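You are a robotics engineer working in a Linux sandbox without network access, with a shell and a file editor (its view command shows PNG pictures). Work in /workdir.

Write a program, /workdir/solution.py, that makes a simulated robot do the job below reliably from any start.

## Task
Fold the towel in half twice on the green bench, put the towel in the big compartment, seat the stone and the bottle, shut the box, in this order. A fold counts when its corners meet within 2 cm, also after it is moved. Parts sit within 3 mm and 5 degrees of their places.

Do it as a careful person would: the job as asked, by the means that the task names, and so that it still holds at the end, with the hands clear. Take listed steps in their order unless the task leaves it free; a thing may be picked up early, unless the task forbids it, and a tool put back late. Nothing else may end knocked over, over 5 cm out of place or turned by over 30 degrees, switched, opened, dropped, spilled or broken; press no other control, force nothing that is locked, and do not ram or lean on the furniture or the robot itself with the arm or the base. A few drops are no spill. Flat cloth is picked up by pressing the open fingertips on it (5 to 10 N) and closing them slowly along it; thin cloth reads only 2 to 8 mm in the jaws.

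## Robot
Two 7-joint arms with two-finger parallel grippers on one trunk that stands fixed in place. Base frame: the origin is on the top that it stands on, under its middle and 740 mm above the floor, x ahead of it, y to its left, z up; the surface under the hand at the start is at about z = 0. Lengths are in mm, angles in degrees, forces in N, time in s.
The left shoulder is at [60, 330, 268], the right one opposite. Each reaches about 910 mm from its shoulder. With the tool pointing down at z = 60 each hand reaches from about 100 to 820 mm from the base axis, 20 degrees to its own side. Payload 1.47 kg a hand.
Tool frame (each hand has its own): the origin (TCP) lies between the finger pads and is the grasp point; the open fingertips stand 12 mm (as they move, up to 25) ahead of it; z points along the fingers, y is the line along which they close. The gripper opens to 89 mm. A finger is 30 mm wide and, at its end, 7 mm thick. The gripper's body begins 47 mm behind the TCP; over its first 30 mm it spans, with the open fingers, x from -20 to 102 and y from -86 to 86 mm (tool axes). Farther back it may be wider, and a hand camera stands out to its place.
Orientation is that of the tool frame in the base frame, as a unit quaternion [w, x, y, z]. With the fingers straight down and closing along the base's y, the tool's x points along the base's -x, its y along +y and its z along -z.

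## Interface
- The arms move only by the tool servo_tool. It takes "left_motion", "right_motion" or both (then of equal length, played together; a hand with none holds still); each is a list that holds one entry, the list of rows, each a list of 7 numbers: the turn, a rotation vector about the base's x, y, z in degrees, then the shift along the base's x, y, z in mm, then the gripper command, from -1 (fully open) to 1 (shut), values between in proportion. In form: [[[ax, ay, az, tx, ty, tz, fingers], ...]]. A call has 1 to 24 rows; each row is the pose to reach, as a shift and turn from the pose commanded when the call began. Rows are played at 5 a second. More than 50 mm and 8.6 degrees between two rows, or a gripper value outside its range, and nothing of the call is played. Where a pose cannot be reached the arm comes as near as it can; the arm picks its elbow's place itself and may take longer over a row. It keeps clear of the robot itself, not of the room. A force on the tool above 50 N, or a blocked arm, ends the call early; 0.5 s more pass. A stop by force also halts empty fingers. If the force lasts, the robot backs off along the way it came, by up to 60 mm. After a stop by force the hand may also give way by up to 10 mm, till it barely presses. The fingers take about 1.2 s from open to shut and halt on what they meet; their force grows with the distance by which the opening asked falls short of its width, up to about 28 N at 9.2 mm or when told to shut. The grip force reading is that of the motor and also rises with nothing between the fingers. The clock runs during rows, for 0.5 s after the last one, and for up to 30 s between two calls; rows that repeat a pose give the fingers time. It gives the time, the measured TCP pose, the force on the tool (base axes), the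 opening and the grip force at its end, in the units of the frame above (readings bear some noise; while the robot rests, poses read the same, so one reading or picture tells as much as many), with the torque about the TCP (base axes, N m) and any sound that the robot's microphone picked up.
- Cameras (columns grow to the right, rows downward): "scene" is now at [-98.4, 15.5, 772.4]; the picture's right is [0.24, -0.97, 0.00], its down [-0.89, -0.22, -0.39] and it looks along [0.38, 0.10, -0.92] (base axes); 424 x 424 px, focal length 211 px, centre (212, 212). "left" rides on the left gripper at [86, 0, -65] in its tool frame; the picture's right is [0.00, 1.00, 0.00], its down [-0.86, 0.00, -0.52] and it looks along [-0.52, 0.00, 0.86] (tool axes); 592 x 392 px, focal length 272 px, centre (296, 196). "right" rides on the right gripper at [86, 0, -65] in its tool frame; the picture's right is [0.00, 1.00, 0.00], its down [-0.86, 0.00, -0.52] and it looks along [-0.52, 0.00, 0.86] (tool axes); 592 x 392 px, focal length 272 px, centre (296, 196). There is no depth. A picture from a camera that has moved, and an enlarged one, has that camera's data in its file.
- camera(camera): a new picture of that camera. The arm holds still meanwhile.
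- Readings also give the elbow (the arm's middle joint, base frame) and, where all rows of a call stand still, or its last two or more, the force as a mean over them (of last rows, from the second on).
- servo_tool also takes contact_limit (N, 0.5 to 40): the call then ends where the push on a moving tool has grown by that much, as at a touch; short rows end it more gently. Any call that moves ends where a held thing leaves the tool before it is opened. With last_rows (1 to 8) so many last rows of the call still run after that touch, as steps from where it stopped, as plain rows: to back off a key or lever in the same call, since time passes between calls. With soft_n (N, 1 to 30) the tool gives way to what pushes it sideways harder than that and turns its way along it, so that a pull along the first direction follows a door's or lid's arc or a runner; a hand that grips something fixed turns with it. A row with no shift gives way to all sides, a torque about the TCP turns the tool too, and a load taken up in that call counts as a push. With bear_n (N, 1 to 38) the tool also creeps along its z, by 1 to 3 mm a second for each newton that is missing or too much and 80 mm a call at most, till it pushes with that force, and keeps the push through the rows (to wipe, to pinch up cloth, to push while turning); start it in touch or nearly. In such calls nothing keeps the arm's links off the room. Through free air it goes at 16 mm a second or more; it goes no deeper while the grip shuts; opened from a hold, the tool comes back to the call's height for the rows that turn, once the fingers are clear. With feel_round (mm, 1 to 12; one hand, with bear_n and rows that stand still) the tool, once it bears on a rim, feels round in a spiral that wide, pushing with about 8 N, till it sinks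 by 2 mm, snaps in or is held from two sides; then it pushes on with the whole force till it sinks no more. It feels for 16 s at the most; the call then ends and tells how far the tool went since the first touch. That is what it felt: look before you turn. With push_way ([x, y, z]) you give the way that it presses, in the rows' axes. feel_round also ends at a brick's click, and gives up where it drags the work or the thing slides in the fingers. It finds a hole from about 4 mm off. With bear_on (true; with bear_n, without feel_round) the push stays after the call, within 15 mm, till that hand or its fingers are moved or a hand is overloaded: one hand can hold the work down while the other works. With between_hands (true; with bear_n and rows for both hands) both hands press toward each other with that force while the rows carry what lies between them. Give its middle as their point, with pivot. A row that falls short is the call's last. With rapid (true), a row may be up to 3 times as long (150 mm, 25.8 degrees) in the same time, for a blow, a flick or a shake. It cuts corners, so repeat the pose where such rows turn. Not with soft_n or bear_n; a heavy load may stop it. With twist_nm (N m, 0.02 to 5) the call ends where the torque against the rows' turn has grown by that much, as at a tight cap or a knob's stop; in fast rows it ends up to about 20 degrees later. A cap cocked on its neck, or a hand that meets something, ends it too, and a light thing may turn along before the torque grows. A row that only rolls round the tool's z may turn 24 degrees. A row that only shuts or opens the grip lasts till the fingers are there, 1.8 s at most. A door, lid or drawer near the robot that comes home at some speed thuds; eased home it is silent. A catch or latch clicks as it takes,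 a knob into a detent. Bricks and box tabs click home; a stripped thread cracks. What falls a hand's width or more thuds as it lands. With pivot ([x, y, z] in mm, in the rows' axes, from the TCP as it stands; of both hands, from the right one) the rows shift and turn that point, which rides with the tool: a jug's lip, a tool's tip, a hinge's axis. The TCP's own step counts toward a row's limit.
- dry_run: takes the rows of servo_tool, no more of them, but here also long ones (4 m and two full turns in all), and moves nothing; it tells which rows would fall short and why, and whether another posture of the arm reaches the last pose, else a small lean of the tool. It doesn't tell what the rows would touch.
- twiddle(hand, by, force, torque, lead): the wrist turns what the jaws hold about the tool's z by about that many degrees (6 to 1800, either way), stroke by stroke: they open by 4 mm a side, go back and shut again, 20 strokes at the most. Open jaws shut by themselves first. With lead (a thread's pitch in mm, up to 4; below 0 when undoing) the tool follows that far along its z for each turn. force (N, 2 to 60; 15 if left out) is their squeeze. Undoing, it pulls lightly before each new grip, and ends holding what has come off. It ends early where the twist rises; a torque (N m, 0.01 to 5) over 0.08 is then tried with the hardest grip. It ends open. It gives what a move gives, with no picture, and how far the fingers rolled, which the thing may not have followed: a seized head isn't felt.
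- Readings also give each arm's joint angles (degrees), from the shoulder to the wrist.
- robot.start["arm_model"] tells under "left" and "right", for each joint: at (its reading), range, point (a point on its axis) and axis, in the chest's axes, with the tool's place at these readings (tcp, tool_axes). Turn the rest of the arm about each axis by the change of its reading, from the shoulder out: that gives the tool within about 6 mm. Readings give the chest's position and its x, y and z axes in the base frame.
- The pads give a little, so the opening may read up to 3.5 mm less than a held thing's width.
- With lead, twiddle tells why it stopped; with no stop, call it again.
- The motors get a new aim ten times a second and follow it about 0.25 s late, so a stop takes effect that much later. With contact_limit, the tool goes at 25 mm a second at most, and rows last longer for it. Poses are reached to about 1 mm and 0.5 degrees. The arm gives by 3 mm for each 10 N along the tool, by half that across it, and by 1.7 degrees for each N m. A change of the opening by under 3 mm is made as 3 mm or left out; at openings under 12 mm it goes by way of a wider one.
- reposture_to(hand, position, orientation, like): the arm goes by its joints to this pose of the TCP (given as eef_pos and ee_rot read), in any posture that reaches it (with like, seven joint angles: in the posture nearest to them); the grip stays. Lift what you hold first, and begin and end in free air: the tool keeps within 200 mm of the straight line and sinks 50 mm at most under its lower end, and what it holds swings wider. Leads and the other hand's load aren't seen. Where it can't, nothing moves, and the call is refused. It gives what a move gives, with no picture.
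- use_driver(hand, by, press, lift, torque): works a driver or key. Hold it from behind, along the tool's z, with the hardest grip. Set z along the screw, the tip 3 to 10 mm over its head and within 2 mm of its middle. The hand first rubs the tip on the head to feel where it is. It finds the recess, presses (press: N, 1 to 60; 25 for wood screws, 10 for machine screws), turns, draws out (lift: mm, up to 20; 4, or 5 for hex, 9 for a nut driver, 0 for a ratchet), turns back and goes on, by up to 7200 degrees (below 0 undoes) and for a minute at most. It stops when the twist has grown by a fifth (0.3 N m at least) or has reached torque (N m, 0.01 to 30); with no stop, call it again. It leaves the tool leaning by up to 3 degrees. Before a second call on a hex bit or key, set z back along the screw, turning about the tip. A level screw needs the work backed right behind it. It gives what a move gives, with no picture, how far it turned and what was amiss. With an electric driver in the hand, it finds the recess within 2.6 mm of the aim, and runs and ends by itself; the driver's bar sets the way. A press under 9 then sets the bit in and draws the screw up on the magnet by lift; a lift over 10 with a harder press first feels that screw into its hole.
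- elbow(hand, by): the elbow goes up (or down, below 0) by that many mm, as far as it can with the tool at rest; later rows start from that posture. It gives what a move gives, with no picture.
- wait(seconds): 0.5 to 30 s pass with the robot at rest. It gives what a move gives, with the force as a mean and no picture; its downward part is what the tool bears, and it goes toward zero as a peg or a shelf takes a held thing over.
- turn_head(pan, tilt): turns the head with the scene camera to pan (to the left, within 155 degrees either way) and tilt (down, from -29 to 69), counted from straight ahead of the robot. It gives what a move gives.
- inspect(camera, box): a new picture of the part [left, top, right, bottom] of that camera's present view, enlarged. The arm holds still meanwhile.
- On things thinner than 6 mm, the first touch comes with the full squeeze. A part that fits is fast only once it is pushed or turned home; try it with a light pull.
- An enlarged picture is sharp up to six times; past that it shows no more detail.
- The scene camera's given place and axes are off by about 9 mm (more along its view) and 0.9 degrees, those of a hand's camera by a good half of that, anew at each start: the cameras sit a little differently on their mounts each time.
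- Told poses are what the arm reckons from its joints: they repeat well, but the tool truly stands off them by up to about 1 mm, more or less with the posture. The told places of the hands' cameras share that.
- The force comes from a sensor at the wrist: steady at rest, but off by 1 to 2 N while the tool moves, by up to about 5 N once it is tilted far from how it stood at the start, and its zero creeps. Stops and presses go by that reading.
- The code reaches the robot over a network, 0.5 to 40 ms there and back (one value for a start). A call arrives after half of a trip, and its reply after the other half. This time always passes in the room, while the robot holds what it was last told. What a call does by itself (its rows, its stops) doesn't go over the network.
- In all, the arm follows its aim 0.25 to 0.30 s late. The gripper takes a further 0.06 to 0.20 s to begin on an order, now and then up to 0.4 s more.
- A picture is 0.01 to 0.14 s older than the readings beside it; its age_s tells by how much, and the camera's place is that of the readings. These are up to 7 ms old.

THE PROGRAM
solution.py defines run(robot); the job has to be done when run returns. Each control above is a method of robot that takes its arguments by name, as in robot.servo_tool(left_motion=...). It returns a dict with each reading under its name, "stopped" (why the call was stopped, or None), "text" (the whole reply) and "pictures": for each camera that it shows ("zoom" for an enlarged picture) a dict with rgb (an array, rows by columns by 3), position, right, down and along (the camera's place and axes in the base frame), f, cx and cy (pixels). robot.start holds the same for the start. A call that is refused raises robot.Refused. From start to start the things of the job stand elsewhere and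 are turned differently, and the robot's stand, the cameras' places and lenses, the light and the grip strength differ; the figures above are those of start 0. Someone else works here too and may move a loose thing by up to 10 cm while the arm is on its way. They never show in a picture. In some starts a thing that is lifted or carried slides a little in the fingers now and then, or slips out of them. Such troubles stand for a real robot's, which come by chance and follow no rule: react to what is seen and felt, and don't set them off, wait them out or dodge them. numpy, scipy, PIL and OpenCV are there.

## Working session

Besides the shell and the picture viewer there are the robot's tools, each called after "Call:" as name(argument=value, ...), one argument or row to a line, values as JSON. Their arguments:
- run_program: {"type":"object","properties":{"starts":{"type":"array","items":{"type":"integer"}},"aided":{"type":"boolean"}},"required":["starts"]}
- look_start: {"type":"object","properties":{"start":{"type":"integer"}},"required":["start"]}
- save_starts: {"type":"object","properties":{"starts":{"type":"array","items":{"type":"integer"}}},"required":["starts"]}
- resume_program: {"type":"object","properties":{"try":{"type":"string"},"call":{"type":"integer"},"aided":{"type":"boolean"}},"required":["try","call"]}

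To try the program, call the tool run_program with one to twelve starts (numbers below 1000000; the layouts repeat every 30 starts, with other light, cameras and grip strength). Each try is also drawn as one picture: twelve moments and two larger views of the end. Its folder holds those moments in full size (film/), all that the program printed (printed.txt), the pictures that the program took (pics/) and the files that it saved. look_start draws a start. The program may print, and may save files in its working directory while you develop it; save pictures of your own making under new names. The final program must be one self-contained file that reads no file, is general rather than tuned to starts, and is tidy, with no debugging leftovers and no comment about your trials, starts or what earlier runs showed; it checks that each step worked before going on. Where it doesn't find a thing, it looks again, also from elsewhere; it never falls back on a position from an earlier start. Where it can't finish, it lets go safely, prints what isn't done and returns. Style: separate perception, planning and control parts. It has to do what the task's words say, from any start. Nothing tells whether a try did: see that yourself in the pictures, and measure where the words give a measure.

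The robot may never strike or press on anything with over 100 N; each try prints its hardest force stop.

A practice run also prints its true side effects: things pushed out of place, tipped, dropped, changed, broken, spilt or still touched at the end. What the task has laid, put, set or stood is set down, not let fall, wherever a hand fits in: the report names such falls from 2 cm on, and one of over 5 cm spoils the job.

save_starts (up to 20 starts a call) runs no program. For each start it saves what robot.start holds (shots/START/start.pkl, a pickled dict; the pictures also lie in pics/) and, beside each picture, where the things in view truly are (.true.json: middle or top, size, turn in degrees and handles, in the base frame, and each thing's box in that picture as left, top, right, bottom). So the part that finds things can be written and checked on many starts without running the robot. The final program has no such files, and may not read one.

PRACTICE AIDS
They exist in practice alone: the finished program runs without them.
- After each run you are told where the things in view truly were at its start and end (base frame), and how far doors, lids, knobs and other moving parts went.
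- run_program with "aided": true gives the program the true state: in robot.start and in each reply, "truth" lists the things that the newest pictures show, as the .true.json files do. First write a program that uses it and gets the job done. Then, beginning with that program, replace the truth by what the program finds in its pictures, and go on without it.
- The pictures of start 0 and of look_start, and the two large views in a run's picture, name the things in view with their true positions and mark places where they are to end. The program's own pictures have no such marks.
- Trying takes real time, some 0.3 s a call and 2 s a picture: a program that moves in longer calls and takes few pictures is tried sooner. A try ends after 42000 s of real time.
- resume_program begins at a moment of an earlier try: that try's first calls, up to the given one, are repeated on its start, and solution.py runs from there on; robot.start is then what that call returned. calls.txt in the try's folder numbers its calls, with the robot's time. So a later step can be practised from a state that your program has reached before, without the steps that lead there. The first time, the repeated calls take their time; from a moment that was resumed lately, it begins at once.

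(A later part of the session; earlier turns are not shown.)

```bash
cd /workdir && cat src/h_control.py
```

```text
# ======================================================================================
# Control
# ======================================================================================

class Arms:
    """Moves the arms and keeps the last readings and the commanded poses."""

    ROWS_PER_CALL = 21

    def __init__(self, robot):
        self.robot = robot
        self.reply = robot.start
        self.aim = {hand: self.pose(hand) for hand in HANDS}
        self.opening = {hand: min(self.width(hand) + 0.1, FULL_OPENING) for hand in HANDS}
        self.refused = []

    def pose(self, hand):
        w, x, y, z = self.reply[f"{hand}_ee_rot"]
        return Pose(np.array(self.reply[f"{hand}_eef_pos"], float), Rotation.from_quat([x, y, z, w]).as_matrix())

    def joints(self, hand):
        return np.array(self.reply[f"{hand}_joint angles"], float) * JOINT_SIGNS[hand]

    def width(self, hand):
        return float(self.reply[f"{hand}_grip_width"])

    def force(self, hand):
        return np.array(self.reply[f"{hand}_wrist_force"], float)

    def _rows(self, hand, poses, openings):
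        aim = self.aim[hand]
        return [[[float(value) for value in (*turn_vector(pose.axes @ aim.axes.T), *(pose.point - aim.point),
                                             np.clip(1 - 2 * opening / FULL_OPENING, -1, 1))]
                 for pose, opening in zip(poses, openings)]]

    def play(self, paths, openings=None, **options):
        """Plays a list of poses for each given hand. Returns whether a touch that was asked for ended it."""
        count = max(len(path) for path in paths.values())
        paths = {hand: list(path) + [path[-1]] * (count - len(path)) for hand, path in paths.items()}
        grips = {hand: np.broadcast_to((openings or self.opening)[hand], count) for hand in paths}
        for first in range(0, count, self.ROWS_PER_CALL):
            part = slice(first, first + self.ROWS_PER_CALL)
            motions = {f"{hand}_motion": self._rows(hand, paths[hand][part], grips[hand][part]) for hand in paths}
            try:
                self.reply = self.robot.servo_tool(**motions, **options)
            except self.robot.Refused as refusal:
                raise Trouble(f"a move was refused: {refusal}")
            stopped = self.reply["stopped"] or ""
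            fell_short = "out of reach" in self.reply["text"]
            for hand in paths:
                self.opening[hand] = float(grips[hand][part][-1])
                goal, pose = paths[hand][part][-1], self.pose(hand)
                lost = stopped or fell_short or "bear_n" in options or "soft_n" in options
                self.aim[hand] = pose if lost else goal
            if "as much as was asked" in stopped or "feel_round" in options:
                return True
            if stopped or fell_short:
                raise Trouble(stopped or "out of reach")
        return False

    def move(self, goals, step=45.0, settle=0, **options):
        """Takes the given hands on straight ways to their goals, all arriving together."""
        count = max(len(straight(self.aim[hand], goal, step)) for hand, goal in goals.items())
        return self.play({hand: straight(self.aim[hand], goal, count=count) + [goal] * settle
                          for hand, goal in goals.items()}, **options)

    def shift(self, hand, shift, **options):
        return self.move({hand: self.aim[hand].shifted(shift)}, **options)

    def settle(self, hand, goal):
        """Moves to `goal` and takes up what the arm falls short of it."""
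        self.move({hand: goal}, settle=1)
        pose = self.pose(hand)
        self.move({hand: Pose(2 * goal.point - pose.point, goal.axes @ pose.axes.T @ goal.axes)}, settle=1)

    def grip(self, openings, rows=1):
        ramps = {hand: np.linspace(self.opening[hand], opening, rows + 1)[1:] for hand, opening in openings.items()}
        self.play({hand: [self.aim[hand]] * rows for hand in openings}, ramps)

    def open(self, hand):
        if self.opening[hand] < FULL_OPENING - 0.5:
            self.grip({hand: FULL_OPENING})

    def reposture(self, hand, joints):
        pose = arm_chain(hand, joints)[2]
        x, y, z, w = Rotation.from_matrix(pose.axes).as_quat()
        try:
            self.reply = self.robot.reposture_to(hand=hand, position=pose.point.tolist(), orientation=[w, x, y, z],
                                                 like=(joints * JOINT_SIGNS[hand]).tolist())
        except self.robot.Refused as refusal:
            self.refused.append((hand, joints))
            raise Trouble(f"a posture was refused: {refusal}")
        arrived = norm(self.pose(hand).point - pose.point) < 4.0
        self.aim[hand] = pose if arrived else self.pose(hand)
        if self.reply["stopped"] or not arrived:
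            raise Trouble(self.reply["stopped"] or "the arm did not reach its posture")

    def wait(self, seconds):
        self.reply = self.robot.wait(seconds=seconds)


class Eyes:
    """Takes the pictures and learns how the cameras sit on their mounts."""

    def __init__(self, arms):
        self.arms = arms
        self.mounts = {name: [] for name in (*HANDS, "scene")}
        self.last = {}

    def _view(self, name, picture):
        mount = np.median(self.mounts[name], axis=0) if self.mounts[name] else np.zeros(6)
        return View(picture, mount, self.last[name].bench_tint if name in self.last else None)

    def look(self, name):
        view = self._view(name, self.arms.robot.camera(camera=name)["pictures"][name])
        if name in HANDS and self.arms.width(name) > FULL_OPENING - 1 and len(self.mounts[name]) < 7:
            mount = hand_camera_mount(view, self.arms.pose(name), self.arms.width(name))
            if mount is not None:
                self.mounts[name].append(mount)
                view = view.mounted(np.median(self.mounts[name], axis=0))
        self.last[name] = view
        return view

    def enlarge(self, centre, radius):
        """The scene camera's picture of the bench round `centre`."""
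        whole = self.last["scene"]
        pixels = whole.project(drum(radius, 0, 40) + at_height(centre, 0.0))
        size = np.array(whole.rgb.shape[1::-1])
        side = min(np.ptp(pixels, axis=0).max(), size.min())
        first = ((pixels.min(0) + pixels.max(0) - side) / 2).clip(0, size - side)
        box = [int(value) for value in (*first, *(first + side))]
        return self._view("scene", self.arms.robot.inspect(camera="scene", box=box)["pictures"]["zoom"])


class Workplace:
    """Keeps what is known about the bench and takes the hands safely about it."""

    def __init__(self, robot):
        self.arms = Arms(robot)
        self.eyes = Eyes(self.arms)
        self.bench = self.wall = self.towel = None
        self.things = {}

    @property
    def room(self):
        prisms = {name: thing.prism for name, thing in self.things.items()}
        if self.towel is not None:
            prisms["towel"] = self.towel.prism
        point, normal = self.wall
        return Room(self.bench, [(point + normal * (20.0 if self.eyes.mounts["scene"] else 50.0), normal)], prisms,
                    self.arms.refused)

    def go(self, hand, joints, load=None):
        arms = self.arms
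        room = self.room.without(load.name) if load else self.room
        points = arms.pose(hand).inward(load.skin) if load else None

        def gap_of(postures):
            return posture_gap(hand, postures, room, arms.joints(other(hand)), arms.width(hand), points)

        if np.abs(joints - arms.joints(hand)).max() > 1.0:
            route = find_route(hand, arms.joints(hand), joints, gap_of, room)
            if route is None:
                arms.refused.append((hand, joints))
                raise Trouble(f"no clear way for the {hand} arm")
            for posture in route:
                arms.reposture(hand, posture)

    def travel(self, hand, pose, load=None):
        joints = upright_posture(hand, pose)
        if joint_slack(joints) < 0:
            raise Trouble(f"the {hand} arm cannot take that pose")
        self.go(hand, joints, load)

    def rise(self, *hands):
        low = {hand: self.arms.aim[hand].at(125.0) for hand in hands if self.arms.aim[hand].point[2] < 115.0}
        if low:
            self.arms.move(low)

    def rest(self, *hands):
        """Takes the hands out of the way, first the one that is nearer to its own side."""
        self.rise(*hands)
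        for hand in sorted(hands, key=lambda hand: norm(self.arms.aim[hand].point - SHOULDER[hand])):
            self.go(hand, resting_posture(hand))

    def look_at(self, target, distance=340.0, avoid=None):
        """A hand camera's picture of a point, taken from well away from the point `avoid`."""
        for hand in sorted(HANDS * 2, key=lambda hand: abs(norm(target - SHOULDER[hand]) - 480)):
            joints = looking_posture(hand, target, distance, self.room, self.arms.joints(hand), avoid)
            if joints is not None:
                self.rest(other(hand))
                self.rise(hand)
                try:
                    self.go(hand, joints)
                except Trouble:
                    continue
                self.arms.open(hand)
                return self.eyes.look(hand)
        self.rest(*HANDS)
        return self.eyes.enlarge(target, 200.0)

    def _note(self, views, names):
        """Notes where the views show the named things."""
        found = [find_thing(view, name, self.bench) for view in views for name in names]
        for thing, _ in sorted(found, key=lambda match: -match[1]):
            if thing and thing.name not in self.things and all(
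                    known.prism.distance(thing.centre) > 0 for known in self.things.values()):
                self.things[thing.name] = turn_insert_ahead(views, thing) if thing.name == "box" else thing

    def search(self, names, looks):
        """Looks for things anew: with the head, then with the hands wherever the bare bench has not been seen."""
        for name in names:
            self.things.pop(name, None)
        self.rest(*HANDS)
        views = overview = [self.eyes.enlarge(self.bench.outward((along, 0.0)), 330.0) for along in (-290.0, 0.0, 290.0)]
        unseen = replace(self.bench, size=np.subtract(self.bench.size, 60)).lattice(20)
        for looks_left in range(looks, -1, -1):
            self._note(views, [name for name in names if name not in self.things])
            for view in views:
                points = at_height(unseen, 0.0)
                unseen = unseen[(view.sample(view.material("bench"), view.project(points)) < 0.5) | (view.pixel_size(points) > 2.4)]
            hidden = unseen[self.room.without("towel").clearance(unseen) > 12]
            if set(names) <= set(self.things) or not len(hidden) or not looks_left:
                break
            near = norm(hidden[:, None] - hidden) < 130
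            spot = hidden[near[near.sum(1).argmax()]].mean(0)
            views = [self.look_at(at_height(spot, 0.0))]
            unseen = unseen[norm(unseen - spot) > 110]
        return overview

    def measure(self, name):
        """Looks at a thing from near by; searches the bench, the box and the lid if it is not where it was."""
        if name not in self.things or not self._look_round(self.things[name]):
            last = self.things.get(name)
            self.search([name], 10)
            guesses = [self.things[name]] if name in self.things else []
            guesses += [Thing(name, standing(prism.centre, last.yaw if last else 0.0))
                        for prism in self.room.without(name, "stone", "bottle").prisms.values()]
            if not any(self._look_round(guess) for guess in guesses):
                raise Trouble(f"the {name} was not found")
        return self.things[name]

    def _look_round(self, guess):
        """Looks for a thing near a guess, from two sides if need be. Returns whether it is found."""
        name, target = guess.name, at_height(guess.centre, 20.0)
        distance = 340.0 if name in ("box", "lid") else 270.0
        views = []
        for _ in range(2):
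            views.append(self.look_at(target, distance, views[0].pose.point if views else None))
            if self.recognise(views[-1], guess):
                return True
        thing = name != "box" and locate_roughly(views, name, guess.centre, guess.yaw)
        if thing:
            self.things[name] = thing
        return bool(thing)

    def recognise(self, view, guess):
        """Notes where a view shows a thing lying on the bare bench near a guess. Returns whether it does."""
        name = guess.name
        thing, support = fit_thing([view], name, (*guess.centre, guess.yaw), standing if guess.upright else lying)
        if support < 0.6 or not looks_right(view, thing):
            thing, _ = find_thing(view, name, disc(guess.centre, 250.0))
        others = self.room.without(name, "towel", "stone", "bottle").prisms.values() if name != "box" else ()
        if thing is None or any(prism.distance(thing.prism.lattice(20)).min() < -6 for prism in others):
            return False
        self.things[name] = turn_insert_ahead([view], thing) if name == "box" else thing
        return True

    def find_towel(self, near=None):
        """Looks at the towel with the hands till all of its outline has been seen against the bench."""
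        if near is None:
            self.rest(*HANDS)
            near = Towel([self.eyes.look("scene")], self.bench).prism.centre
        views = []
        for _ in range(3):
            views.append(self.look_at(at_height(near, 0.0), 440.0, views[-1].pose.point if views else None))
            self.towel = Towel(views, self.bench)
            if (~self.towel.free).sum() < 25:
                break
            near = (self.towel.prism.centre + self.towel.outline[~self.towel.free].mean(0)) / 2
        self._note(views, [name for name in SEATS if name not in self.things])
        return self.towel

    def _learn_mount(self, hand):
        """Shows a hand's camera its open fingers before one background after another."""
        self.arms.open(hand)
        for wrist in (0.0, 100.0, -100.0, 50.0, -50.0):
            if len(self.eyes.mounts[hand]) < 3:
                self.go(hand, np.r_[resting_posture(hand)[:6], wrist])
                self.eyes.look(hand)
        self.rest(hand)

    def survey(self):
        self.arms.reply = self.arms.robot.turn_head(pan=0.0, tilt=62.0)
        self.bench, self.wall = find_bench(self.eyes.look("scene"))
        self.rest(*HANDS)
        for hand in HANDS:
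            self._learn_mount(hand)
        self.arms.reply = self.arms.robot.turn_head(pan=float(self.bench.centre[1] / 15), tilt=62.0)
        self.bench, self.wall = find_bench(self.eyes.look("scene"))
        overview = self.search(["box", "lid", "stone", "bottle"], 5)
        self.eyes.mounts["scene"] = [scene_camera_mount(overview, [self.measure("lid"), self.measure("box")])]
        self.eyes.last["scene"] = self.eyes.last["scene"].mounted(self.eyes.mounts["scene"][0])
        self.bench, self.wall = find_bench(self.eyes.last["scene"])
```

```bash
cd /workdir && sed -n 108,165p src/g_strokes.py; cat src/d_towel.py src/b_view.py
```

```text
    width = min(TOWEL_SIDE, span + 150.0)
    outer = min(width / 2 - CORNER_ROOM, span) if span < FULL_SPAN else span / 2
    return Stroke("spread", tuple(sorted({end * outer, end * (outer - span)}, reverse=True)), width, length)


HALVE = Stroke("halve", (FULL_SPAN / 2, -FULL_SPAN / 2), TOWEL_SIDE)
STOW = Stroke("stow", (0.0,), HALF_SIDE)


def unfolding_holds(towel):
    """The holds that bring a rumpled towel nearer to hanging flat from both ends of one edge."""
    def bite(index):
        return placed(np.r_[towel.at(index), towel.inward(index)], BITE_DEPTH)

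    def pair(first, second):
        left, right = bite(min(first, second)), bite(max(first, second))
        facing = heading(left_of(right[:2] - left[:2]))
        return [np.r_[frame[:2], facing + np.clip(wrap(frame[2] - facing), -35, 35)] for frame in (left, right)]

    holds, room = [], int(CORNER_ROOM)
    for corner, way in itertools.product(towel.corners[:5], (1, -1)):
        first, doubt, run = corner.index + way * room, 50 * (1 - corner.merit), towel.smooth_run(corner.index, way)
        holds.append(Hold(spreading(0.0, 1), [bite(first)], 40 + doubt + 0.1 * max(100 - run, 0)))
        for span in SPANS:
            steps = [step for step in range(int(span), int(span) + 50, 2) if norm((bite(first + way * step) - bite(first))[:2]) >= span]
            if steps:
                beyond = max(room + steps[0] + 10 - run, 0)
                holds.append(Hold(spreading(span, way), pair(first, first + way * steps[0]), 40 + doubt - 0.12 * span + 0.2 * beyond))
    for start, end in itertools.permutations(towel.corners[:5], 2):
        chord, arc = end.point - start.point, (end.index - start.index) % len(towel.outline)
        skews = np.abs(wrap(np.array([start.inward - 45, end.inward - 135]) - heading(chord)))
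        if 200 < norm(chord) < TOWEL_SIDE + 10 and arc < 400 and skews.max() < 35:
            doubt = 50 * (2 - start.merit - end.merit) + 0.1 * (TOWEL_SIDE - norm(chord)) + 0.2 * skews.sum()
            holds.append(Hold(HALVE, pair(start.index + room, start.index + arc - room), doubt))
    return holds


def folded_holds(towel, stroke, station):
    """The next holds on a towel that a stroke has folded at a station; none if its outline is not that of the fold."""
    facing = station[2] + wrap(towel.prism.yaw - station[2], 90.0)
    local = Rect(towel.prism.centre, facing, (0, 0)).inward(towel.outline)
    low, high = np.percentile(local, (8, 92), axis=0)
    excess = high - low - (HALF_SIDE, stroke.width)
    note("folded?", excess, towel.area / np.prod(high - low))
    if (excess > 22).any() or (excess < -28).any() or not 0.9 < towel.area / np.prod(high - low) < 1.06:
        return []
    holds = stroke.next_holds(placed(np.r_[towel.prism.centre, facing], low[0], (low[1] + high[1]) / 2))
    for hold in holds:
        for bite in hold.bites:
            ahead, aside = Rect(bite[:2], bite[2], (0, 0)).inward(towel.outline).T
            bite[:] = placed(bite, ahead[np.abs(aside) < 12].min() + (21.0 if hold.stroke is STOW else BITE_DEPTH + 2))
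    return holds


def arm_margin(hand, joints, room, opening):
    """How far a working arm is from its limits and from the room."""
    tool = arm_chain(hand, joints)[2]
    prisms = [prism for prism in (*room.prisms.values(), *FEET[:2], *FEET[4:]) if (tool.point[..., 2] < prism.height + 100).any()]


# ======================================================================================
# Perception: the towel
# ======================================================================================

def crossing(first, second):
    """Where the straight lines through two runs of points meet."""
    (a, u), (b, v) = ((points.mean(0), np.linalg.svd(points - points.mean(0))[2][0]) for points in (first, second))
    return a + u * np.linalg.lstsq(np.stack([u, -v], 1), b - a, rcond=None)[0][0]


@dataclass
class Corner:
    """A corner of the towel's outline; `merit` is near 1 if it looks like one of the cloth's own, lying flat."""
    index: int
    point: np.ndarray
    inward: float
    merit: float


class Towel:
    """The towel as some views show it from above. Its outline runs anticlockwise with a point every millimetre."""

    def __init__(self, views, bench):
        self.grid = grid = Grid(bench.centre, np.ptp(bench.corners(), axis=0) / 2, 1.25)
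        self.bare, cover = (np.any([grid.show(view, view.material(name), 1.5) > 0.5 for view in views], axis=0)
                            for name in ("bench", "towel"))
        cover = ndimage.binary_opening(cover & ~self.bare & (bench.distance(grid.points) < -8), iterations=2)
        contours = cv2.findContours(ndimage.binary_dilation(cover).astype(np.uint8), cv2.RETR_EXTERNAL, cv2.CHAIN_APPROX_NONE)[0]
        self.area = max(map(cv2.contourArea, contours), default=0.0) * grid.cell ** 2
        if self.area < 3000:
            raise Trouble("the towel is not in view")
        points = ndimage.gaussian_filter1d(grid.place(max(contours, key=cv2.contourArea)[::-1, 0]), 1.5, axis=0, mode="wrap")
        lengths = np.r_[0, np.cumsum(norm(np.diff(points, axis=0)))]
        self.outline = np.stack([np.interp(np.arange(0, lengths[-1]), lengths, values) for values in points.T], -1)
        self.prism = bounding_rect(self.outline, 50.0)
        shading = ndimage.gaussian_filter(np.log(grid.show(views[0], views[0].rgb[..., 0], 1.5) + 8), 1.6)
        self.even = np.hypot(*np.gradient(shading)) < 0.012 * grid.cell
        every = np.arange(len(self.outline))
        self.free = grid.read(self.bare, self.outline - 4 * direction(self.inward(every, 4))) > 0.5

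    def at(self, index):
        return self.outline[np.asarray(index, int) % len(self.outline)]

    def inward(self, index, reach=15):
        return heading(left_of(self.at(index + reach) - self.at(index - reach)))

    def bend(self, index, reach):
        return wrap(self.inward(index + reach // 2 + 2, reach // 2) - self.inward(index - reach // 2 - 2, reach // 2))

    def straight_run(self, index, way):
        """How far the outline runs straight from a corner on, forwards (way 1) or backwards (-1)."""
        for length in range(20, 320, 5):
            points = self.at(index + way * np.arange(5, length))
            if np.abs((points - points[0]) @ left_of(unit(points[-1] - points[0]))).max() > 1.2 + length / 70:
                break
        return length - 5

    def smooth_run(self, index, way):
        """How far the outline runs from a corner on before it has a kink, as where an edge dives under a fold."""
        lengths = np.arange(25, 320)
        return int(lengths[(np.abs(self.bend(index + way * lengths, 10)) > 33) | (lengths == 319)][0])

    @cached_property
    def corners(self):
        bends = self.bend(np.arange(len(self.outline)), 16)
        corners = []
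        for index in np.flatnonzero((bends > 45) & (bends == ndimage.maximum_filter1d(bends, 31, mode="wrap"))):
            runs = [self.straight_run(index, way) for way in (-1, 1)]
            legs = [self.at(index + way * np.arange(5, min(run, 45))) for way, run in zip((-1, 1), runs)]
            point, ways = crossing(*legs), [unit(leg[-1] - leg[0]) for leg in legs]
            patch = np.array([point + a * ways[0] + b * ways[1] for a in range(9, 50, 5) for b in range(9, 60 - a, 5)])
            faults = [(np.degrees(np.arccos(ways[0] @ ways[1])) - 90) / 14, max(norm(point - self.at(index)) - 3, 0) / 6,
                      1 - self.grid.read(self.even, patch).mean(), *(max(1 - run / 70, 0) for run in runs),
                      3 * (1 - self.free.take(index + np.arange(-30, 31), mode="wrap").mean())]
            corners.append(Corner(index, point, heading(sum(ways)), 1 / (1 + np.square(faults).sum())))
        return sorted(corners, key=lambda corner: -corner.merit)

    def corner_near(self, point, inward, reach):
        """The corner that lies near a point and opens about that way, or None."""
        return next((corner for corner in self.corners if corner.merit > 0.1
                     and norm(corner.point - point) < reach and abs(wrap(corner.inward - inward)) < 30), None)

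    def is_seen_by(self, view):
        """Whether a later view still shows the outline where it was."""
        index = np.flatnonzero(self.free)
        shift = 8 * direction(self.inward(index))
        inner, outer = (view.project(at_height(self.at(index) + side * shift, 1.5)) for side in (1, -1))
        towel, bench = view.material("towel"), view.material("bench")
        right = (view.sample(towel, inner) * view.sample(bench, outer)).sum()
        return right > 0.7 * view.sample(bench, inner).sum()


# ======================================================================================
# Perception: cameras and colours
# ======================================================================================

class View:
    """One picture with its camera. `mount` corrects the told camera pose: a shift and a turn in its own axes."""

    def __init__(self, picture, mount, bench_tint=None):
        self.rgb = np.asarray(picture["rgb"], np.float32)
        self.linear = self.rgb ** 2 / 255
        self.greenness = self.linear[..., 1] - self.linear[..., 0]
        self.focal = float(picture["f"])
        self.middle = np.array([picture["cx"], picture["cy"]], float) - 0.5
        axes = np.array([picture["right"], picture["down"], picture["along"]], float).T
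        self.told = Pose(np.array(picture["position"], float), Rotation.from_matrix(axes).as_matrix())
        self.pose = self.told.then(Pose(mount[:3], turn_matrix(mount[3:])))
        logs = np.log(cv2.GaussianBlur(self.rgb, (0, 0), 0.6) + 4.0)
        colours = np.stack([logs[..., 0] - logs[..., 1], logs[..., 1] - logs[..., 2], logs.mean(-1)], -1)
        self.bench_tint = self._bench_tint(colours, bench_tint)
        self.colours = colours - self.bench_tint

    @staticmethod
    def _bench_tint(colours, earlier):
        green = (colours[..., 0] < -0.15) & (colours[..., 1] > 0.08) & (colours[..., 1] < 0.45) & (colours[..., 2] > 3.5)
        if green.mean() > 0.03:
            return np.median(colours[green], axis=0)
        return np.array([-0.28, 0.27, 4.6], np.float32) if earlier is None else earlier

    def mounted(self, mount):
        view = copy.copy(self)
        view.pose = self.told.then(Pose(mount[:3], turn_matrix(mount[3:])))
        return view

    def project(self, points):
        local = self.pose.inward(points)
        depth = np.where(local[..., 2:] > 1.0, local[..., 2:], 1e-3)
        return self.middle + self.focal * local[..., :2] / depth

    def rays(self, pixels):
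        flat = (np.asarray(pixels, float) - self.middle) / self.focal
        return unit(np.concatenate([flat, np.ones(flat.shape[:-1] + (1,))], -1) @ self.pose.axes.T)

    def on_plane(self, pixels, z):
        rays = self.rays(pixels)
        return self.pose.point + rays * (z - self.pose.point[2]) / np.minimum(rays[..., 2:], -1e-3)

    def holds(self, pixels, border=1.0):
        size = np.array(self.rgb.shape[1::-1]) - 1
        return ((pixels >= border) & (pixels <= size - border)).all(-1)

    def sample(self, image, pixels, outside=0.0):
        pixels = np.clip(pixels, -1e4, 1e4).astype(np.float32)
        sheet = pixels.reshape(-1, pixels.shape[-2], 2)
        values = cv2.remap(np.asarray(image, np.float32), sheet, None, cv2.INTER_LINEAR,
                           borderMode=cv2.BORDER_CONSTANT, borderValue=(outside,) * 3)
        return values.reshape(pixels.shape[:-1] + np.shape(image)[2:])

    def pixel_size(self, point):
        return self.pose.inward(point)[..., 2] / self.focal

    def material(self, name):
        """Mask of a material, told by its colour against that of the bench top."""
        red, yellow, light = np.moveaxis(self.colours, -1, 0)
        if name == "bench":
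            return (red < 0.14) & (np.abs(yellow) < 0.2)
        if name == "towel":
            return (red > 0.42) & (yellow < -0.04 + 0.1 * (red - 0.9).clip(0)) & (light > -1.7)
        if name == "wood":
            return (red > 0.3) & (red < 0.62) & (yellow > -0.02) & (light > -1.0)
        if name == "stone":
            return (red > 0.58) & (yellow > 0.09) & (light > -1.2)
        if name == "dark":
            return (light < -0.75) & (red > 0.1) & (red < 0.7)
        if name == "finger":
            return ndimage.binary_opening((red > 0.1) & (red < 0.45) & (light < -0.3), iterations=3)
        if name == "grey":
            return (red > 0.14) & (red < 0.42) & (yellow < -0.1)
        return (red > 0.14) & (red < 0.44) & (yellow < 0.03) & (light > -0.1)


class Grid:
    """Square cells on a level plane, for looking at the bench from straight above."""

    def __init__(self, centre, half_size, cell):
        self.cell = cell
        self.origin = np.asarray(centre, float)[:2] - half_size
        counts = np.ceil(2 * np.broadcast_to(half_size, 2) / cell).astype(int) + 1
        self.points = self.place(np.stack(np.meshgrid(np.arange(counts[0]), np.arange(counts[1])), -1))

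    def place(self, cells):
        return self.origin + np.asarray(cells, float) * self.cell

    def cells(self, points):
        return (np.asarray(points, float)[..., :2] - self.origin) / self.cell

    def show(self, view, image, z, outside=0.0):
        return view.sample(image, view.project(at_height(self.points, z)), outside)

    def read(self, image, points, outside=0.0):
        cells = self.cells(points)
        return ndimage.map_coordinates(np.asarray(image, float), [cells[..., 1], cells[..., 0]], order=1, cval=outside)
```

```bash
cd /workdir && for f in dev/tail.py dev/cloth.py dev/rigid.py dev/res.py dev/side.py dev/stow.py dev/e4.py dev/e9.py dev/build.py dev/ed.py dev/cat.py dev/logs.sh; do echo "#### $f"; cat $f; done
```

```text
#### dev/tail.py
import sys, time, pickle, traceback, functools
np.set_printoptions(precision=1, suppress=True, linewidth=220)
_S = dict(t0=time.time(), truth={}, n=0, place=None, calls=0)
def note(*a):
    p = _S['place']
    with open('log.txt', 'a') as f: print(f"[{_S['calls']} {p.arms.reply['time'] if p else 0:.0f}s]", *[round(float(x), 2) if isinstance(x, (float, np.floating)) else x for x in a], file=f)
class Spy:
    def __init__(s, r): s.r = r; s.start = r.start; s.Refused = r.Refused
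    def __getattr__(s, k):
        def call(**kw):
            _S['calls'] += 1
            out = getattr(s.r, k)(**kw)
            for t in out.get('truth') or []: _S['truth'][t['name']] = t
            if out['stopped'] and 'as much as' not in out['stopped']: note('STOP', k, out['stopped'])
            for l in out['text'].split('\n'):
                if 'sound' in l or 'thud' in l or 'heard' in l or 'reach' in l: note('TEXT', l)
            if k in ('camera', 'inspect'):
                p = _S['place']; pic = list(out['pictures'].values())[0]; m = p.eyes.mounts[kw['camera']]
                pickle.dump(dict(pic=pic, cam=kw['camera'], mount=np.median(m, 0) if m else np.zeros(6), truth=out.get('truth'), tool={h: (p.arms.pose(h).point, p.arms.pose(h).axes, p.arms.width(h)) for h in HANDS}), open(f"v{_S['calls']:03d}.pkl", 'wb'))
                pk = _S.get('packer')
                if pk and pk.name and out.get('truth'):
                    t = [t for t in out['truth'] if t['name'] == NAMES[pk.name]]
                    if t:
                        t = t[0]; c = pk.held.pose.outward([0, 0, t['size'][2] / 2])
                        note('INHAND', pk.name, (np.array(t['centre']) - c) @ p.arms.pose(pk.hand).axes, 'yaw', 0 if pk.name == 'bottle' else wrap(t['yaw'] - pk.held.yaw, 180), 'tilt', t['tilt'], 'w', p.arms.width(pk.hand))
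            return out
        return call
NAMES = {'box': 'cleaning kit box', 'lid': 'kit box lid', 'stone': 'oilstone', 'bottle': 'dropper bottle'}
def brief(x):
    if isinstance(x, Thing): return f"{x.name}@{x.pose.point} {x.yaw:.1f}{'' if x.upright else ' lying'}"
    if isinstance(x, Carry): return f"carry {x.hand} to {x.goal.point} worth {x.worth:.0f}"
    if isinstance(x, (tuple, list)): return '(' + ','.join(brief(y) for y in x) + ')'
    if isinstance(x, (float, np.floating)): return f'{x:.2f}'
    if isinstance(x, (str, int, bool, np.bool_, np.ndarray)) or x is None: return str(x)
    return '.'
def trace(owner, name):
    f = owner[name] if isinstance(owner, dict) else getattr(owner, name)
    @functools.wraps(f)
    def g(*a, **k):
        t = time.process_time(); out = f(*a, **k); note(name, *[x for x in a if isinstance(x, str)], '->', brief(out), f'cpu {time.process_time()-t:.1f}'); return out
    owner.__setitem__(name, g) if isinstance(owner, dict) else setattr(owner, name, g)
def _init(s, *a):
    Exception.__init__(s, *a); note('TROUBLE', *a); _S.setdefault('troubles', []).append(str(a[0])[:60])
Trouble.__init__ = _init
#### dev/cloth.py
def tw(tag):
    t = _S['truth'].get('towel')
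    if t:
        K = np.array(t['own_corners']); D = norm(K[:, None] - K)
        note('TOWEL', tag, 'open', t['lies_open'], 'top', t['top_z'], K.astype(int).tolist(), 'dist', np.sort(D[np.triu_indices(4, 1)]).round().astype(int).tolist())
trace(Folder, '_choose'); trace(Folder, '_course_for_span'); trace(globals(), 'plan_parking')
def run(robot):
    place = _S['place'] = Workplace(Spy(robot)); hist = []
    try:
        place.survey(); note('bench', place.bench, place.wall, brief(list(place.things.values())))
        packer = _S['packer'] = Packer(place); folder = Folder(place, packer)
        near = stroke = None
        for k in range(7):
            try:
                towel = place.find_towel(near); tw('seen'); near = towel.prism.centre
                pickle.dump(dict(bench=vars(place.bench), wall=place.wall, things={n: vars(t.pose) for n, t in place.things.items()}, mounts=place.eyes.mounts, stroke=stroke and (vars(stroke), station)), open(f"s{_S['calls']:03d}.pkl", 'wb'))
                holds = stroke and stroke.kind != 'spread' and folded_holds(towel, stroke, station) or unfolding_holds(towel)
                stroke, station = folder.make(holds); hist.append(stroke.kind); near = placed(station, stroke.sheet.centre[0])[:2]
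                if stroke.kind == 'stow':
                    place.look_at(at_height(station[:2], 20.), 300.); tw('stowed'); break
            except Trouble as e: hist.append(str(e)[:30]); near = None
        print('DONE', hist)
    except Exception: note(traceback.format_exc()); print(traceback.format_exc()[-300:], hist)
#### dev/rigid.py
for n in ('fit_held','plan_relay','locate_roughly'): trace(globals(), n)
trace(Workplace, 'measure'); trace(Packer, '_approach'); trace(Packer, '_sits')
def run(robot):
    place = _S['place'] = Workplace(Spy(robot))
    try:
        t = [t for t in robot.start['truth'] if t['name'] == 'towel'][0]
        place.towel = type('T', (), dict(prism=bounding_rect(np.array(t['corners']), 30.)))
        place.survey(); note('bench', place.bench, place.wall, place.eyes.mounts['scene'], brief(list(place.things.values())))
        packer = _S['packer'] = Packer(place)
        for name in ('stone', 'bottle', 'lid'):
            for k in range(12):
                try: packer.seat(name); break
                except Trouble: pass
            else: raise Trouble('gave up')
        print('DONE', _S.get('troubles'))
    except Exception: note(traceback.format_exc()); print(traceback.format_exc()[-150:], _S.get('troubles'))
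#### dev/res.py
import os, json, fcntl
def pop_variant():
    with open('/workdir/dev/queue.json', 'r+') as f:
        fcntl.flock(f, fcntl.LOCK_EX); q = json.load(f); v = q.pop(0); f.seek(0); f.truncate(); json.dump(q, f)
    return v
def restore(robot, path):
    d = pickle.load(open('/workdir/runs/' + path, 'rb'))
    place = _S['place'] = Workplace(Spy(robot))
    place.bench, place.wall = Rect(**d['bench']), d['wall']
    place.things = {n: Thing(n, Pose(**p)) for n, p in d['things'].items()}
    place.eyes.mounts = d['mounts']
    for t in robot.start.get('truth') or []: _S['truth'][t['name']] = t
    return place, d['stroke'] and (Stroke(**d['stroke'][0]), d['stroke'][1])
def keep(place, stroke=None, station=None):
    pickle.dump(dict(bench=vars(place.bench), wall=place.wall, things={n: vars(t.pose) for n, t in place.things.items()}, mounts=place.eyes.mounts, stroke=stroke and (vars(stroke), station)), open(f"s{_S['calls']:03d}.pkl", 'wb'))
def KK(): return np.array(_S['truth']['towel']['own_corners'], float)
def tw(tag, frame=None, out=print):
    t = _S['truth'].get('towel'); K = KK(); D = norm(K[:, None] - K)
    L = K if frame is None else np.c_[Rect(frame[:2], frame[2], (0, 0)).inward(K), K[:, 2]]
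    out('TOWEL', tag, 'open', t['lies_open'], 'top', t['top_z'], L.round().astype(int).tolist(), 'dist', np.sort(D[np.triu_indices(4, 1)]).round().astype(int).tolist())
FILM = []
def snap(place, hand, box=None, tag=''):
    r = place.arms.robot
    out = r.inspect(camera=hand, box=box) if box else r.camera(camera=hand)
    im = np.ascontiguousarray(list(out['pictures'].values())[0]['rgb']).astype(np.uint8)
    im = cv2.resize(im, (int(im.shape[1] * 300 / im.shape[0]), 300), interpolation=cv2.INTER_AREA)
    cv2.putText(im, tag, (4, 14), 0, 0.5, (255, 255, 0)); FILM.append(im)
    ims = FILM + [np.zeros_like(FILM[0])] * (-len(FILM) % 4); w = max(i.shape[1] for i in ims)
    ims = [np.pad(i, ((0, 0), (0, w - i.shape[1]), (0, 0))) for i in ims]
    cv2.imwrite('strip.png', np.vstack([np.hstack(ims[i:i + 4]) for i in range(0, len(ims), 4)])[..., ::-1])
#### dev/side.py
def side_cam(place, hand, target, az, busy, dist=300.):
    """Puts a hand's camera low, looking at target along heading az (about)."""
    best = None
    for d, p, da in itertools.product((dist, dist + 60, dist - 50), (40, 30, 20), (0, 15, -15, 30, -30, 50, -50)):
        axes = tool_axes(az + da, p); look = axes @ np.array([-0.52, 0, 0.86])
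        pose = Pose(target - d * look - axes @ [86., 0, -65.], axes); q = upright_posture(hand, pose)
        if np.isnan(q).any(): continue
        m = min(posture_gap(hand, q, place.room.without('towel'), busy) - 5, posture_margin(hand, q, place.room), arms_gap({hand: q, other(hand): busy}) - 40)
        c = abs(da) + (40 - p) * 2 + abs(d - dist) / 5
        if m > 0 and (best is None or c < best[0]): best = c, q
    if best: place.go(hand, best[1]); place.eyes.look(hand)
    return best and best[0]
def zoom(place, hand, target, r=60., tag=''):
    v = place.eyes.last[hand]; p = v.project(target); k = r / v.pixel_size(target)
    snap(place, hand, [int(x) for x in (max(p[0] - k, 0), max(p[1] - .75 * k, 0), p[0] + k, p[1] + .75 * k)], tag)
def smooth(place, jaw, frame, V):
    """Anchor finger at frame, the other one sweeps ahead."""
    arms, hand = place.arms, jaw.hand; w0, w1, h = V.get('w0', 14.), V.get('w1', 88.), V.get('sh', 2.5)
    def P(w, z): return jaw.pose(np.r_[placed(frame, w / 2 + 3.5), z, np.degrees(np.arctan2(h, w + 7))], w)
    arms.grip({hand: w0}); arms.move({hand: P(w0, 60.)}); arms.move({hand: P(w0, 22.)}, settle=1); arms.move({hand: P(w0, 7.)}, step=6., contact_limit=5.)
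    ws = np.r_[[w0] * 3, np.linspace(w0, w1, 11)[1:], w1]
    arms.play({hand: [P(w, 7.) for w in ws]}, {hand: ws}, bear_n=V.get('sF', 5.))
    arms.move({hand: P(w1, 110.)}, step=20.)
#### dev/stow.py
def stow(place, V):
    arms = place.arms; T = place.towel; K = KK(); R = T.prism; m = K[:, :2].mean(0); cs = R.corners(); c = cs[norm(cs - m).argmin()]
    diag = R.yaw + 45 + 90 * np.round((heading(R.centre - c) - R.yaw - 45) / 90)
    tip = np.r_[m, diag]; box = place.things['box']; centre = box.pose.outward(at_height(COMPARTMENT.centre, 0.0))[:2]
    W, inner, anchor = V.get('W', 70.), V.get('inner', 48.), V.get('anchor', .7); room = place.room.without('towel').with_open_box(); WAY = V['way']; TURN = V.get('turn', 0.)
    def S(f, along, z, tilt=0.): return np.r_[placed(f, along, 0., TURN), z, tilt][None]
    def B(w, z): return S(tip, inner, z) if TURN else S(tip, inner - W / 2 + anchor * (W - w) / 2, z, min(np.degrees(np.arctan2(V.get('h', 3.3), w + 7)), 7))
    opts = []
    for hand, side, k in itertools.product(HANDS, (1, -1), range(-2, 3)):
        jaw = Jaw(hand, side); st = np.r_[centre, diag + wrap(box.yaw + 45 - diag, 90) + 90 * k]; q = upright_posture(hand, jaw.pose(B(W, 0.)[0]))
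        if not np.isnan(q).any() and not np.isnan(upright_posture(hand, jaw.pose(S(st, 0, 200)[0]))).any():
            opts.append((min(way_margin((jaw,), {hand: q}, [B(W, 3.), S(tip, 60, 270.), *[S(st, *w) for w in WAY]], room), 15) - abs(k), jaw, st))
    m, jaw, st = max(opts, key=lambda o: o[0]); hand = jaw.hand; print(jaw, round(m))
    f = Folder.__new__(Folder); f.place, f.arms, f.stance = place, arms, (jaw,)
    tw('pre', tip)
    place.rest(other(hand)); arms.grip({hand: W}); place.travel(hand, jaw.pose(B(W, 90.)[0], W))
    arms.move(f._poses(B(W, 40.), W), settle=1); arms.move(f._poses(B(W, 8.), W), step=6., contact_limit=6.)
    ws = np.r_[[W] * 4, np.linspace(W, V.get('shut', 0.), 11)[1:], V.get('shut', 0.)]
    arms.play({hand: [jaw.pose(B(w, 8.)[0], max(w, 3.)) for w in ws]}, {hand: ws}, bear_n=V.get('F', 8.))
    f.state = B(0., 8.); arms.move(f._poses(f.state)); snap(place, hand, None, 'bit'); tw(f'bit {arms.width(hand)}', tip); place.eyes.look('scene')
    f._glide([S(tip, 70, 120.), S(tip, 120, 270.), S(st, *WAY[0])], 32., settle=2); zoom(place, 'scene', at_height(centre, 100.), 200., 'hang'); tw('hang', st)
    f._glide([S(st, *w) for w in WAY[1:]], 20., settle=1); tw('laid', st); snap(place, hand, None, 'laid')
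    f.let_go(V.get('rel', 30.))
    place.look_at(at_height(centre, 10.), 300.); snap(place, [h for h in HANDS if np.abs(arms.joints(h) - resting_posture(h)).max() > 3][0], None, 'stowed'); tw('stowed', st)
#### dev/e4.py
def run(robot):
  try:
    V = pop_variant(); pass
    place, (stroke, station) = restore(robot, V.get('state', '039_start19/s121.pkl')); arms = place.arms
    T = place.towel = Towel([place.eyes.look(V.get('cam', 'right'))], place.bench)
    K = KK(); near, far = ([2, 3], [0, 1])[::V.get('end', 1)]
    a, b = K[near, :2].mean(0), K[far, :2].mean(0); ref = np.r_[a, heading(b - a)]; L = norm(b - a)
    side = np.sign((T.prism.centre - a) @ left_of(b - a)); y = side * V.get('inset', 50.); out = placed(ref, L)
    W, inner = V.get('W', 48.), V.get('inner', 38.)
    def pose(jaw, along, z, tilt=0., w=3., tw_=0., y=y): return jaw.pose(np.r_[placed(ref, along, y, -side * tw_), z, tilt], max(w, 3.))
    TW = lambda s: np.interp(s, np.linspace(0, 1, len(V.get('twist', [0, 0]))), V.get('twist', [0, 0]))
    def bp(jaw, w, z): return pose(jaw, inner - W / 2 + V.get('anchor', 1.) * (W - w) / 2, z, min(np.degrees(np.arctan2(V.get('h', 2.), w + 7)), 8), w)
    room = place.room.without('towel'); et = V.get('tilt', 0.)
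    def score(j):
        q = upright_posture(j.hand, bp(j, W, 0.))
        if np.isnan(q).any(): return -999
        return arm_margin(j.hand, follow(j.hand, q, [pose(j, s * L, 90 * np.sin(np.pi * s) + 10, et * s, 3., TW(s)) for s in np.linspace(0.1, .95, 12)]), room, 30.).min()
    jaw = max([Jaw(h, s) for h in HANDS for s in (1, -1)], key=score); hand = jaw.hand
    place.rest(other(hand)); arms.grip({hand: W}); place.travel(hand, bp(jaw, W, 90.))
    arms.move({hand: bp(jaw, W, 40.)}, settle=1); arms.move({hand: bp(jaw, W, 6.)}, step=6., contact_limit=6.)
    ws = np.r_[[W] * 4, np.linspace(W, 0, 11)[1:], 0]
    arms.play({hand: [bp(jaw, w, 6.) for w in ws]}, {hand: ws}, bear_n=V.get('F', 6.))
    snap(place, hand, None, 'bit'); tw(f'bit {arms.width(hand)}', out)
    a0 = inner - W / 2 + V.get('anchor', 1.) * W / 2; a1 = L - V.get('land', 30.); H = V.get('H', 105.)
    def arc(s): return pose(jaw, a0 + (a1 - a0) * (1 - np.cos(np.pi * s)) / 2, 8 + H * np.sin(np.pi * s) ** V.get('pow', 1.4), et * s, 3., TW(s))
    arms.move({hand: arc(0)}); arms.play({hand: [arc(s) for s in np.linspace(0, .5, 15)[1:]]})
    arms.play({hand: [arc(s) for s in np.linspace(.5, .8, 7)[1:]]})
    d = Rect(out[:2], out[2], (0, 0)).inward(KK()[far]).mean(0); ref = placed(ref, *d); out = placed(out, *d)
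    arms.play({hand: [arc(s) for s in np.linspace(.8, 1, 12)[1:]]}); snap(place, hand, None, 'landed')
    for it in range(V.get('fix', 0) + 1):
        O = Rect(out[:2], out[2], (0, 0)).inward((Tn := Towel([place.eyes.look(hand)], place.bench)).outline[Tn.free]); O = O[np.abs(side * O[:, 1] - 76) < 62]
        back, front = np.median(O[O[:, 0] < -100, 0]), np.median(O[O[:, 0] > -30, 0]); print('length', front - back, front)
        if it < V.get('fix', 0) and abs(front - back - V['len']) > 1.5:
            a2 = a1 + 2 * (front - back - V['len']); arms.move({hand: pose(jaw, min(a1, a2) - 15, 35.)}, step=15.); a1 = a2; arms.move({hand: pose(jaw, a1, 8.)}, step=12., settle=1)
        else: break
    ws = np.linspace(0, V.get('rel', 50.), 6)[1:]
    arms.play({hand: [pose(jaw, a1 + V.get('fwd', 0.) * w, 8 + abs(np.sin(np.radians(et))) * w / 2, et, w, TW(1)) for w in ws]}, {hand: ws})
    if V.get('push'): arms.move({hand: pose(jaw, a1 + V['push'], V.get('pz', 9.), 0., ws[-1])}, step=12.)
    arms.move({hand: pose(jaw, a1 + V.get('push', 0.), 110., 0., ws[-1])}, step=15.); snap(place, hand, None, 'end'); tw('end', out)
    for a, yy, t in V.get('wipes', []):
        smooth(place, jaw, placed(out, a, side * yy, side * t), V); snap(place, hand, None, 'wiped'); tw('wiped', out)
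    place.find_towel(placed(out, -70., side * 70.)[:2]); keep(place, stroke, station); print('calls', _S['calls'], np.percentile(Rect(out[:2], out[2], (0, 0)).inward(place.towel.outline), (8, 92), axis=0).T.round(1).tolist())
    if 'stow' in V: stow(place, V['stow'])
  except Exception: print(traceback.format_exc()[-300:])
#### dev/e9.py
def run(robot):
  try:
    V = pop_variant(); print(V)
    place, _ = restore(robot, V.get('state', '039_start19/s096.pkl')); arms = place.arms
    cam = [h for h in HANDS if np.abs(arms.joints(h) - resting_posture(h)).max() > 3][0]
    T = place.towel = Towel([place.eyes.look(cam)], place.bench)
    f = Folder(place, Packer(place)); cache = '/workdir/dev/course9.pkl'
    if not os.path.exists(cache):
        c, approach = f._choose(unfolding_holds(T)); pickle.dump(([vars(j) for j in c.stance], c.station, c.carry, c.lay, approach), open(cache, 'wb'))
    js, st, carry, lay, approach = pickle.load(open(cache, 'rb')); course = Course(HALVE, tuple(Jaw(**j) for j in js), st, carry, lay, 0)
    f._bite(course, approach); hs = f.hands; f._glide(course.carry[1:], 32.0, settle=2); span = f._stretch(FULL_SPAN + 14) - 2; print(span, course.stance)
    lay = [widened(s, span) for s in course.lay]; f._glide(lay[:-1], 24.0, settle=1)
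    landing, st = f._aim_at_edge(course); tw('aim', st)
    def S(along, z, tilt=0.): return widened(np.array([np.r_[placed(st, along, o), z, tilt] for o in HALVE.offsets]), span)
    def play(states, ws=None, **o): arms.play({h: [f._poses(s, max(w, 3.))[h] for s, w in zip(states, [3.] * len(states) if ws is None else ws)] for h in hs}, None if ws is None else dict.fromkeys(hs, ws), **o)
    def both(tag):
        for h in hs: snap(place, h, None, tag)
        tw(tag, st)
    L = V.get('land', 34.); both('aim')
    f._glide([S(L + 20, 40.), S(L, V.get('z', 7.))], 20., settle=1); both('landed')
    ws = np.linspace(0, 60., 4)[1:]; play([S(L - w / 2, V.get('z', 7.)) for w in ws], ws); tw('open', st)
    if V.get('squeegee'):
        play([S(L - 30 - d, V['squeegee'], -8.) for d in np.linspace(0, L + 5, 6)], [60.] * 6)
    arms.move(f._poses(S(L - 30, 70.), 60.), step=20.); both('released')
    for a, h in V.get('wipes', []):
        def P(w, z): return S(a - w / 2 - 3.5, z, -np.degrees(np.arctan2(h, w + 7)))
        arms.grip(dict.fromkeys(hs, 14.)); arms.move(f._poses(P(14., 60.), 14.)); arms.move(f._poses(P(14., 16.), 14.), step=20., settle=1); arms.move(f._poses(P(14., 6.), 14.), step=6., contact_limit=5.)
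        ws = np.r_[[14.] * 3, np.linspace(14, 88, 11)[1:], 88]; play([P(w, 6.) for w in ws], ws, bear_n=V.get('sF', 3.))
        arms.move(f._poses(P(88., 70.), 88.), step=20.); both('wiped')
    f.let_go(88.)
    place.find_towel(placed(st, 70.)[:2]); keep(place, HALVE, st); print('calls', _S['calls'], [h for h in HANDS if np.abs(arms.joints(h) - resting_posture(h)).max() > 3])
  except Exception: print(traceback.format_exc()[-300:])
#### dev/build.py
import glob,sys
src=''.join(open(f).read() for f in sorted(glob.glob('/workdir/src/[a-z]_*.py')))
open('/workdir/dev/lib.py','w').write(src)
if len(sys.argv)>1:
    extra='' if sys.argv[1]=='final' else ''.join('\n\n'+open(f).read() for f in sys.argv[1:])
    open('/workdir/solution.py','w').write(src+extra)
#### dev/ed.py
def sub(path, old, new):
    path='/workdir/src/'+path if '/' not in path else path
    s=open(path).read(); assert s.count(old)==1, (path, old[:60], s.count(old)); open(path,'w').write(s.replace(old,new))
def between(path, start, end, new):
    path='/workdir/src/'+path if '/' not in path else path
    s=open(path).read(); assert s.count(start)==1,(path,start,s.count(start)); i=s.index(start); j=s.index(end,i+1) if end else len(s)
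    open(path,'w').write(s[:i]+new+s[j:])
#### dev/cat.py
import sys,cv2,numpy as np,glob
ims=[cv2.imread(glob.glob(f'/workdir/runs/{r}_start*/strip.png')[0]) for r in sys.argv[1:]]
w=max(i.shape[1] for i in ims); im=np.vstack([np.pad(i,((0,0),(0,w-i.shape[1]),(0,0))) for i in ims])
k=min(1,1400/im.shape[0],1500/im.shape[1]); cv2.imwrite('/workdir/dev/m.png',cv2.resize(im,None,fx=k,fy=k,interpolation=cv2.INTER_AREA))
#### dev/logs.sh
#!/bin/bash
# logs.sh PATTERN [RUN]
cd /workdir; r=${2:-$(ls -d runs/*_start* | tail -1 | cut -c6-8)}
for d in $(ls -dv runs/${r}_start*); do echo "== ${d#runs/}"; grep -E "$1" $d/log.txt | cut -c1-${W:-200}; done
```

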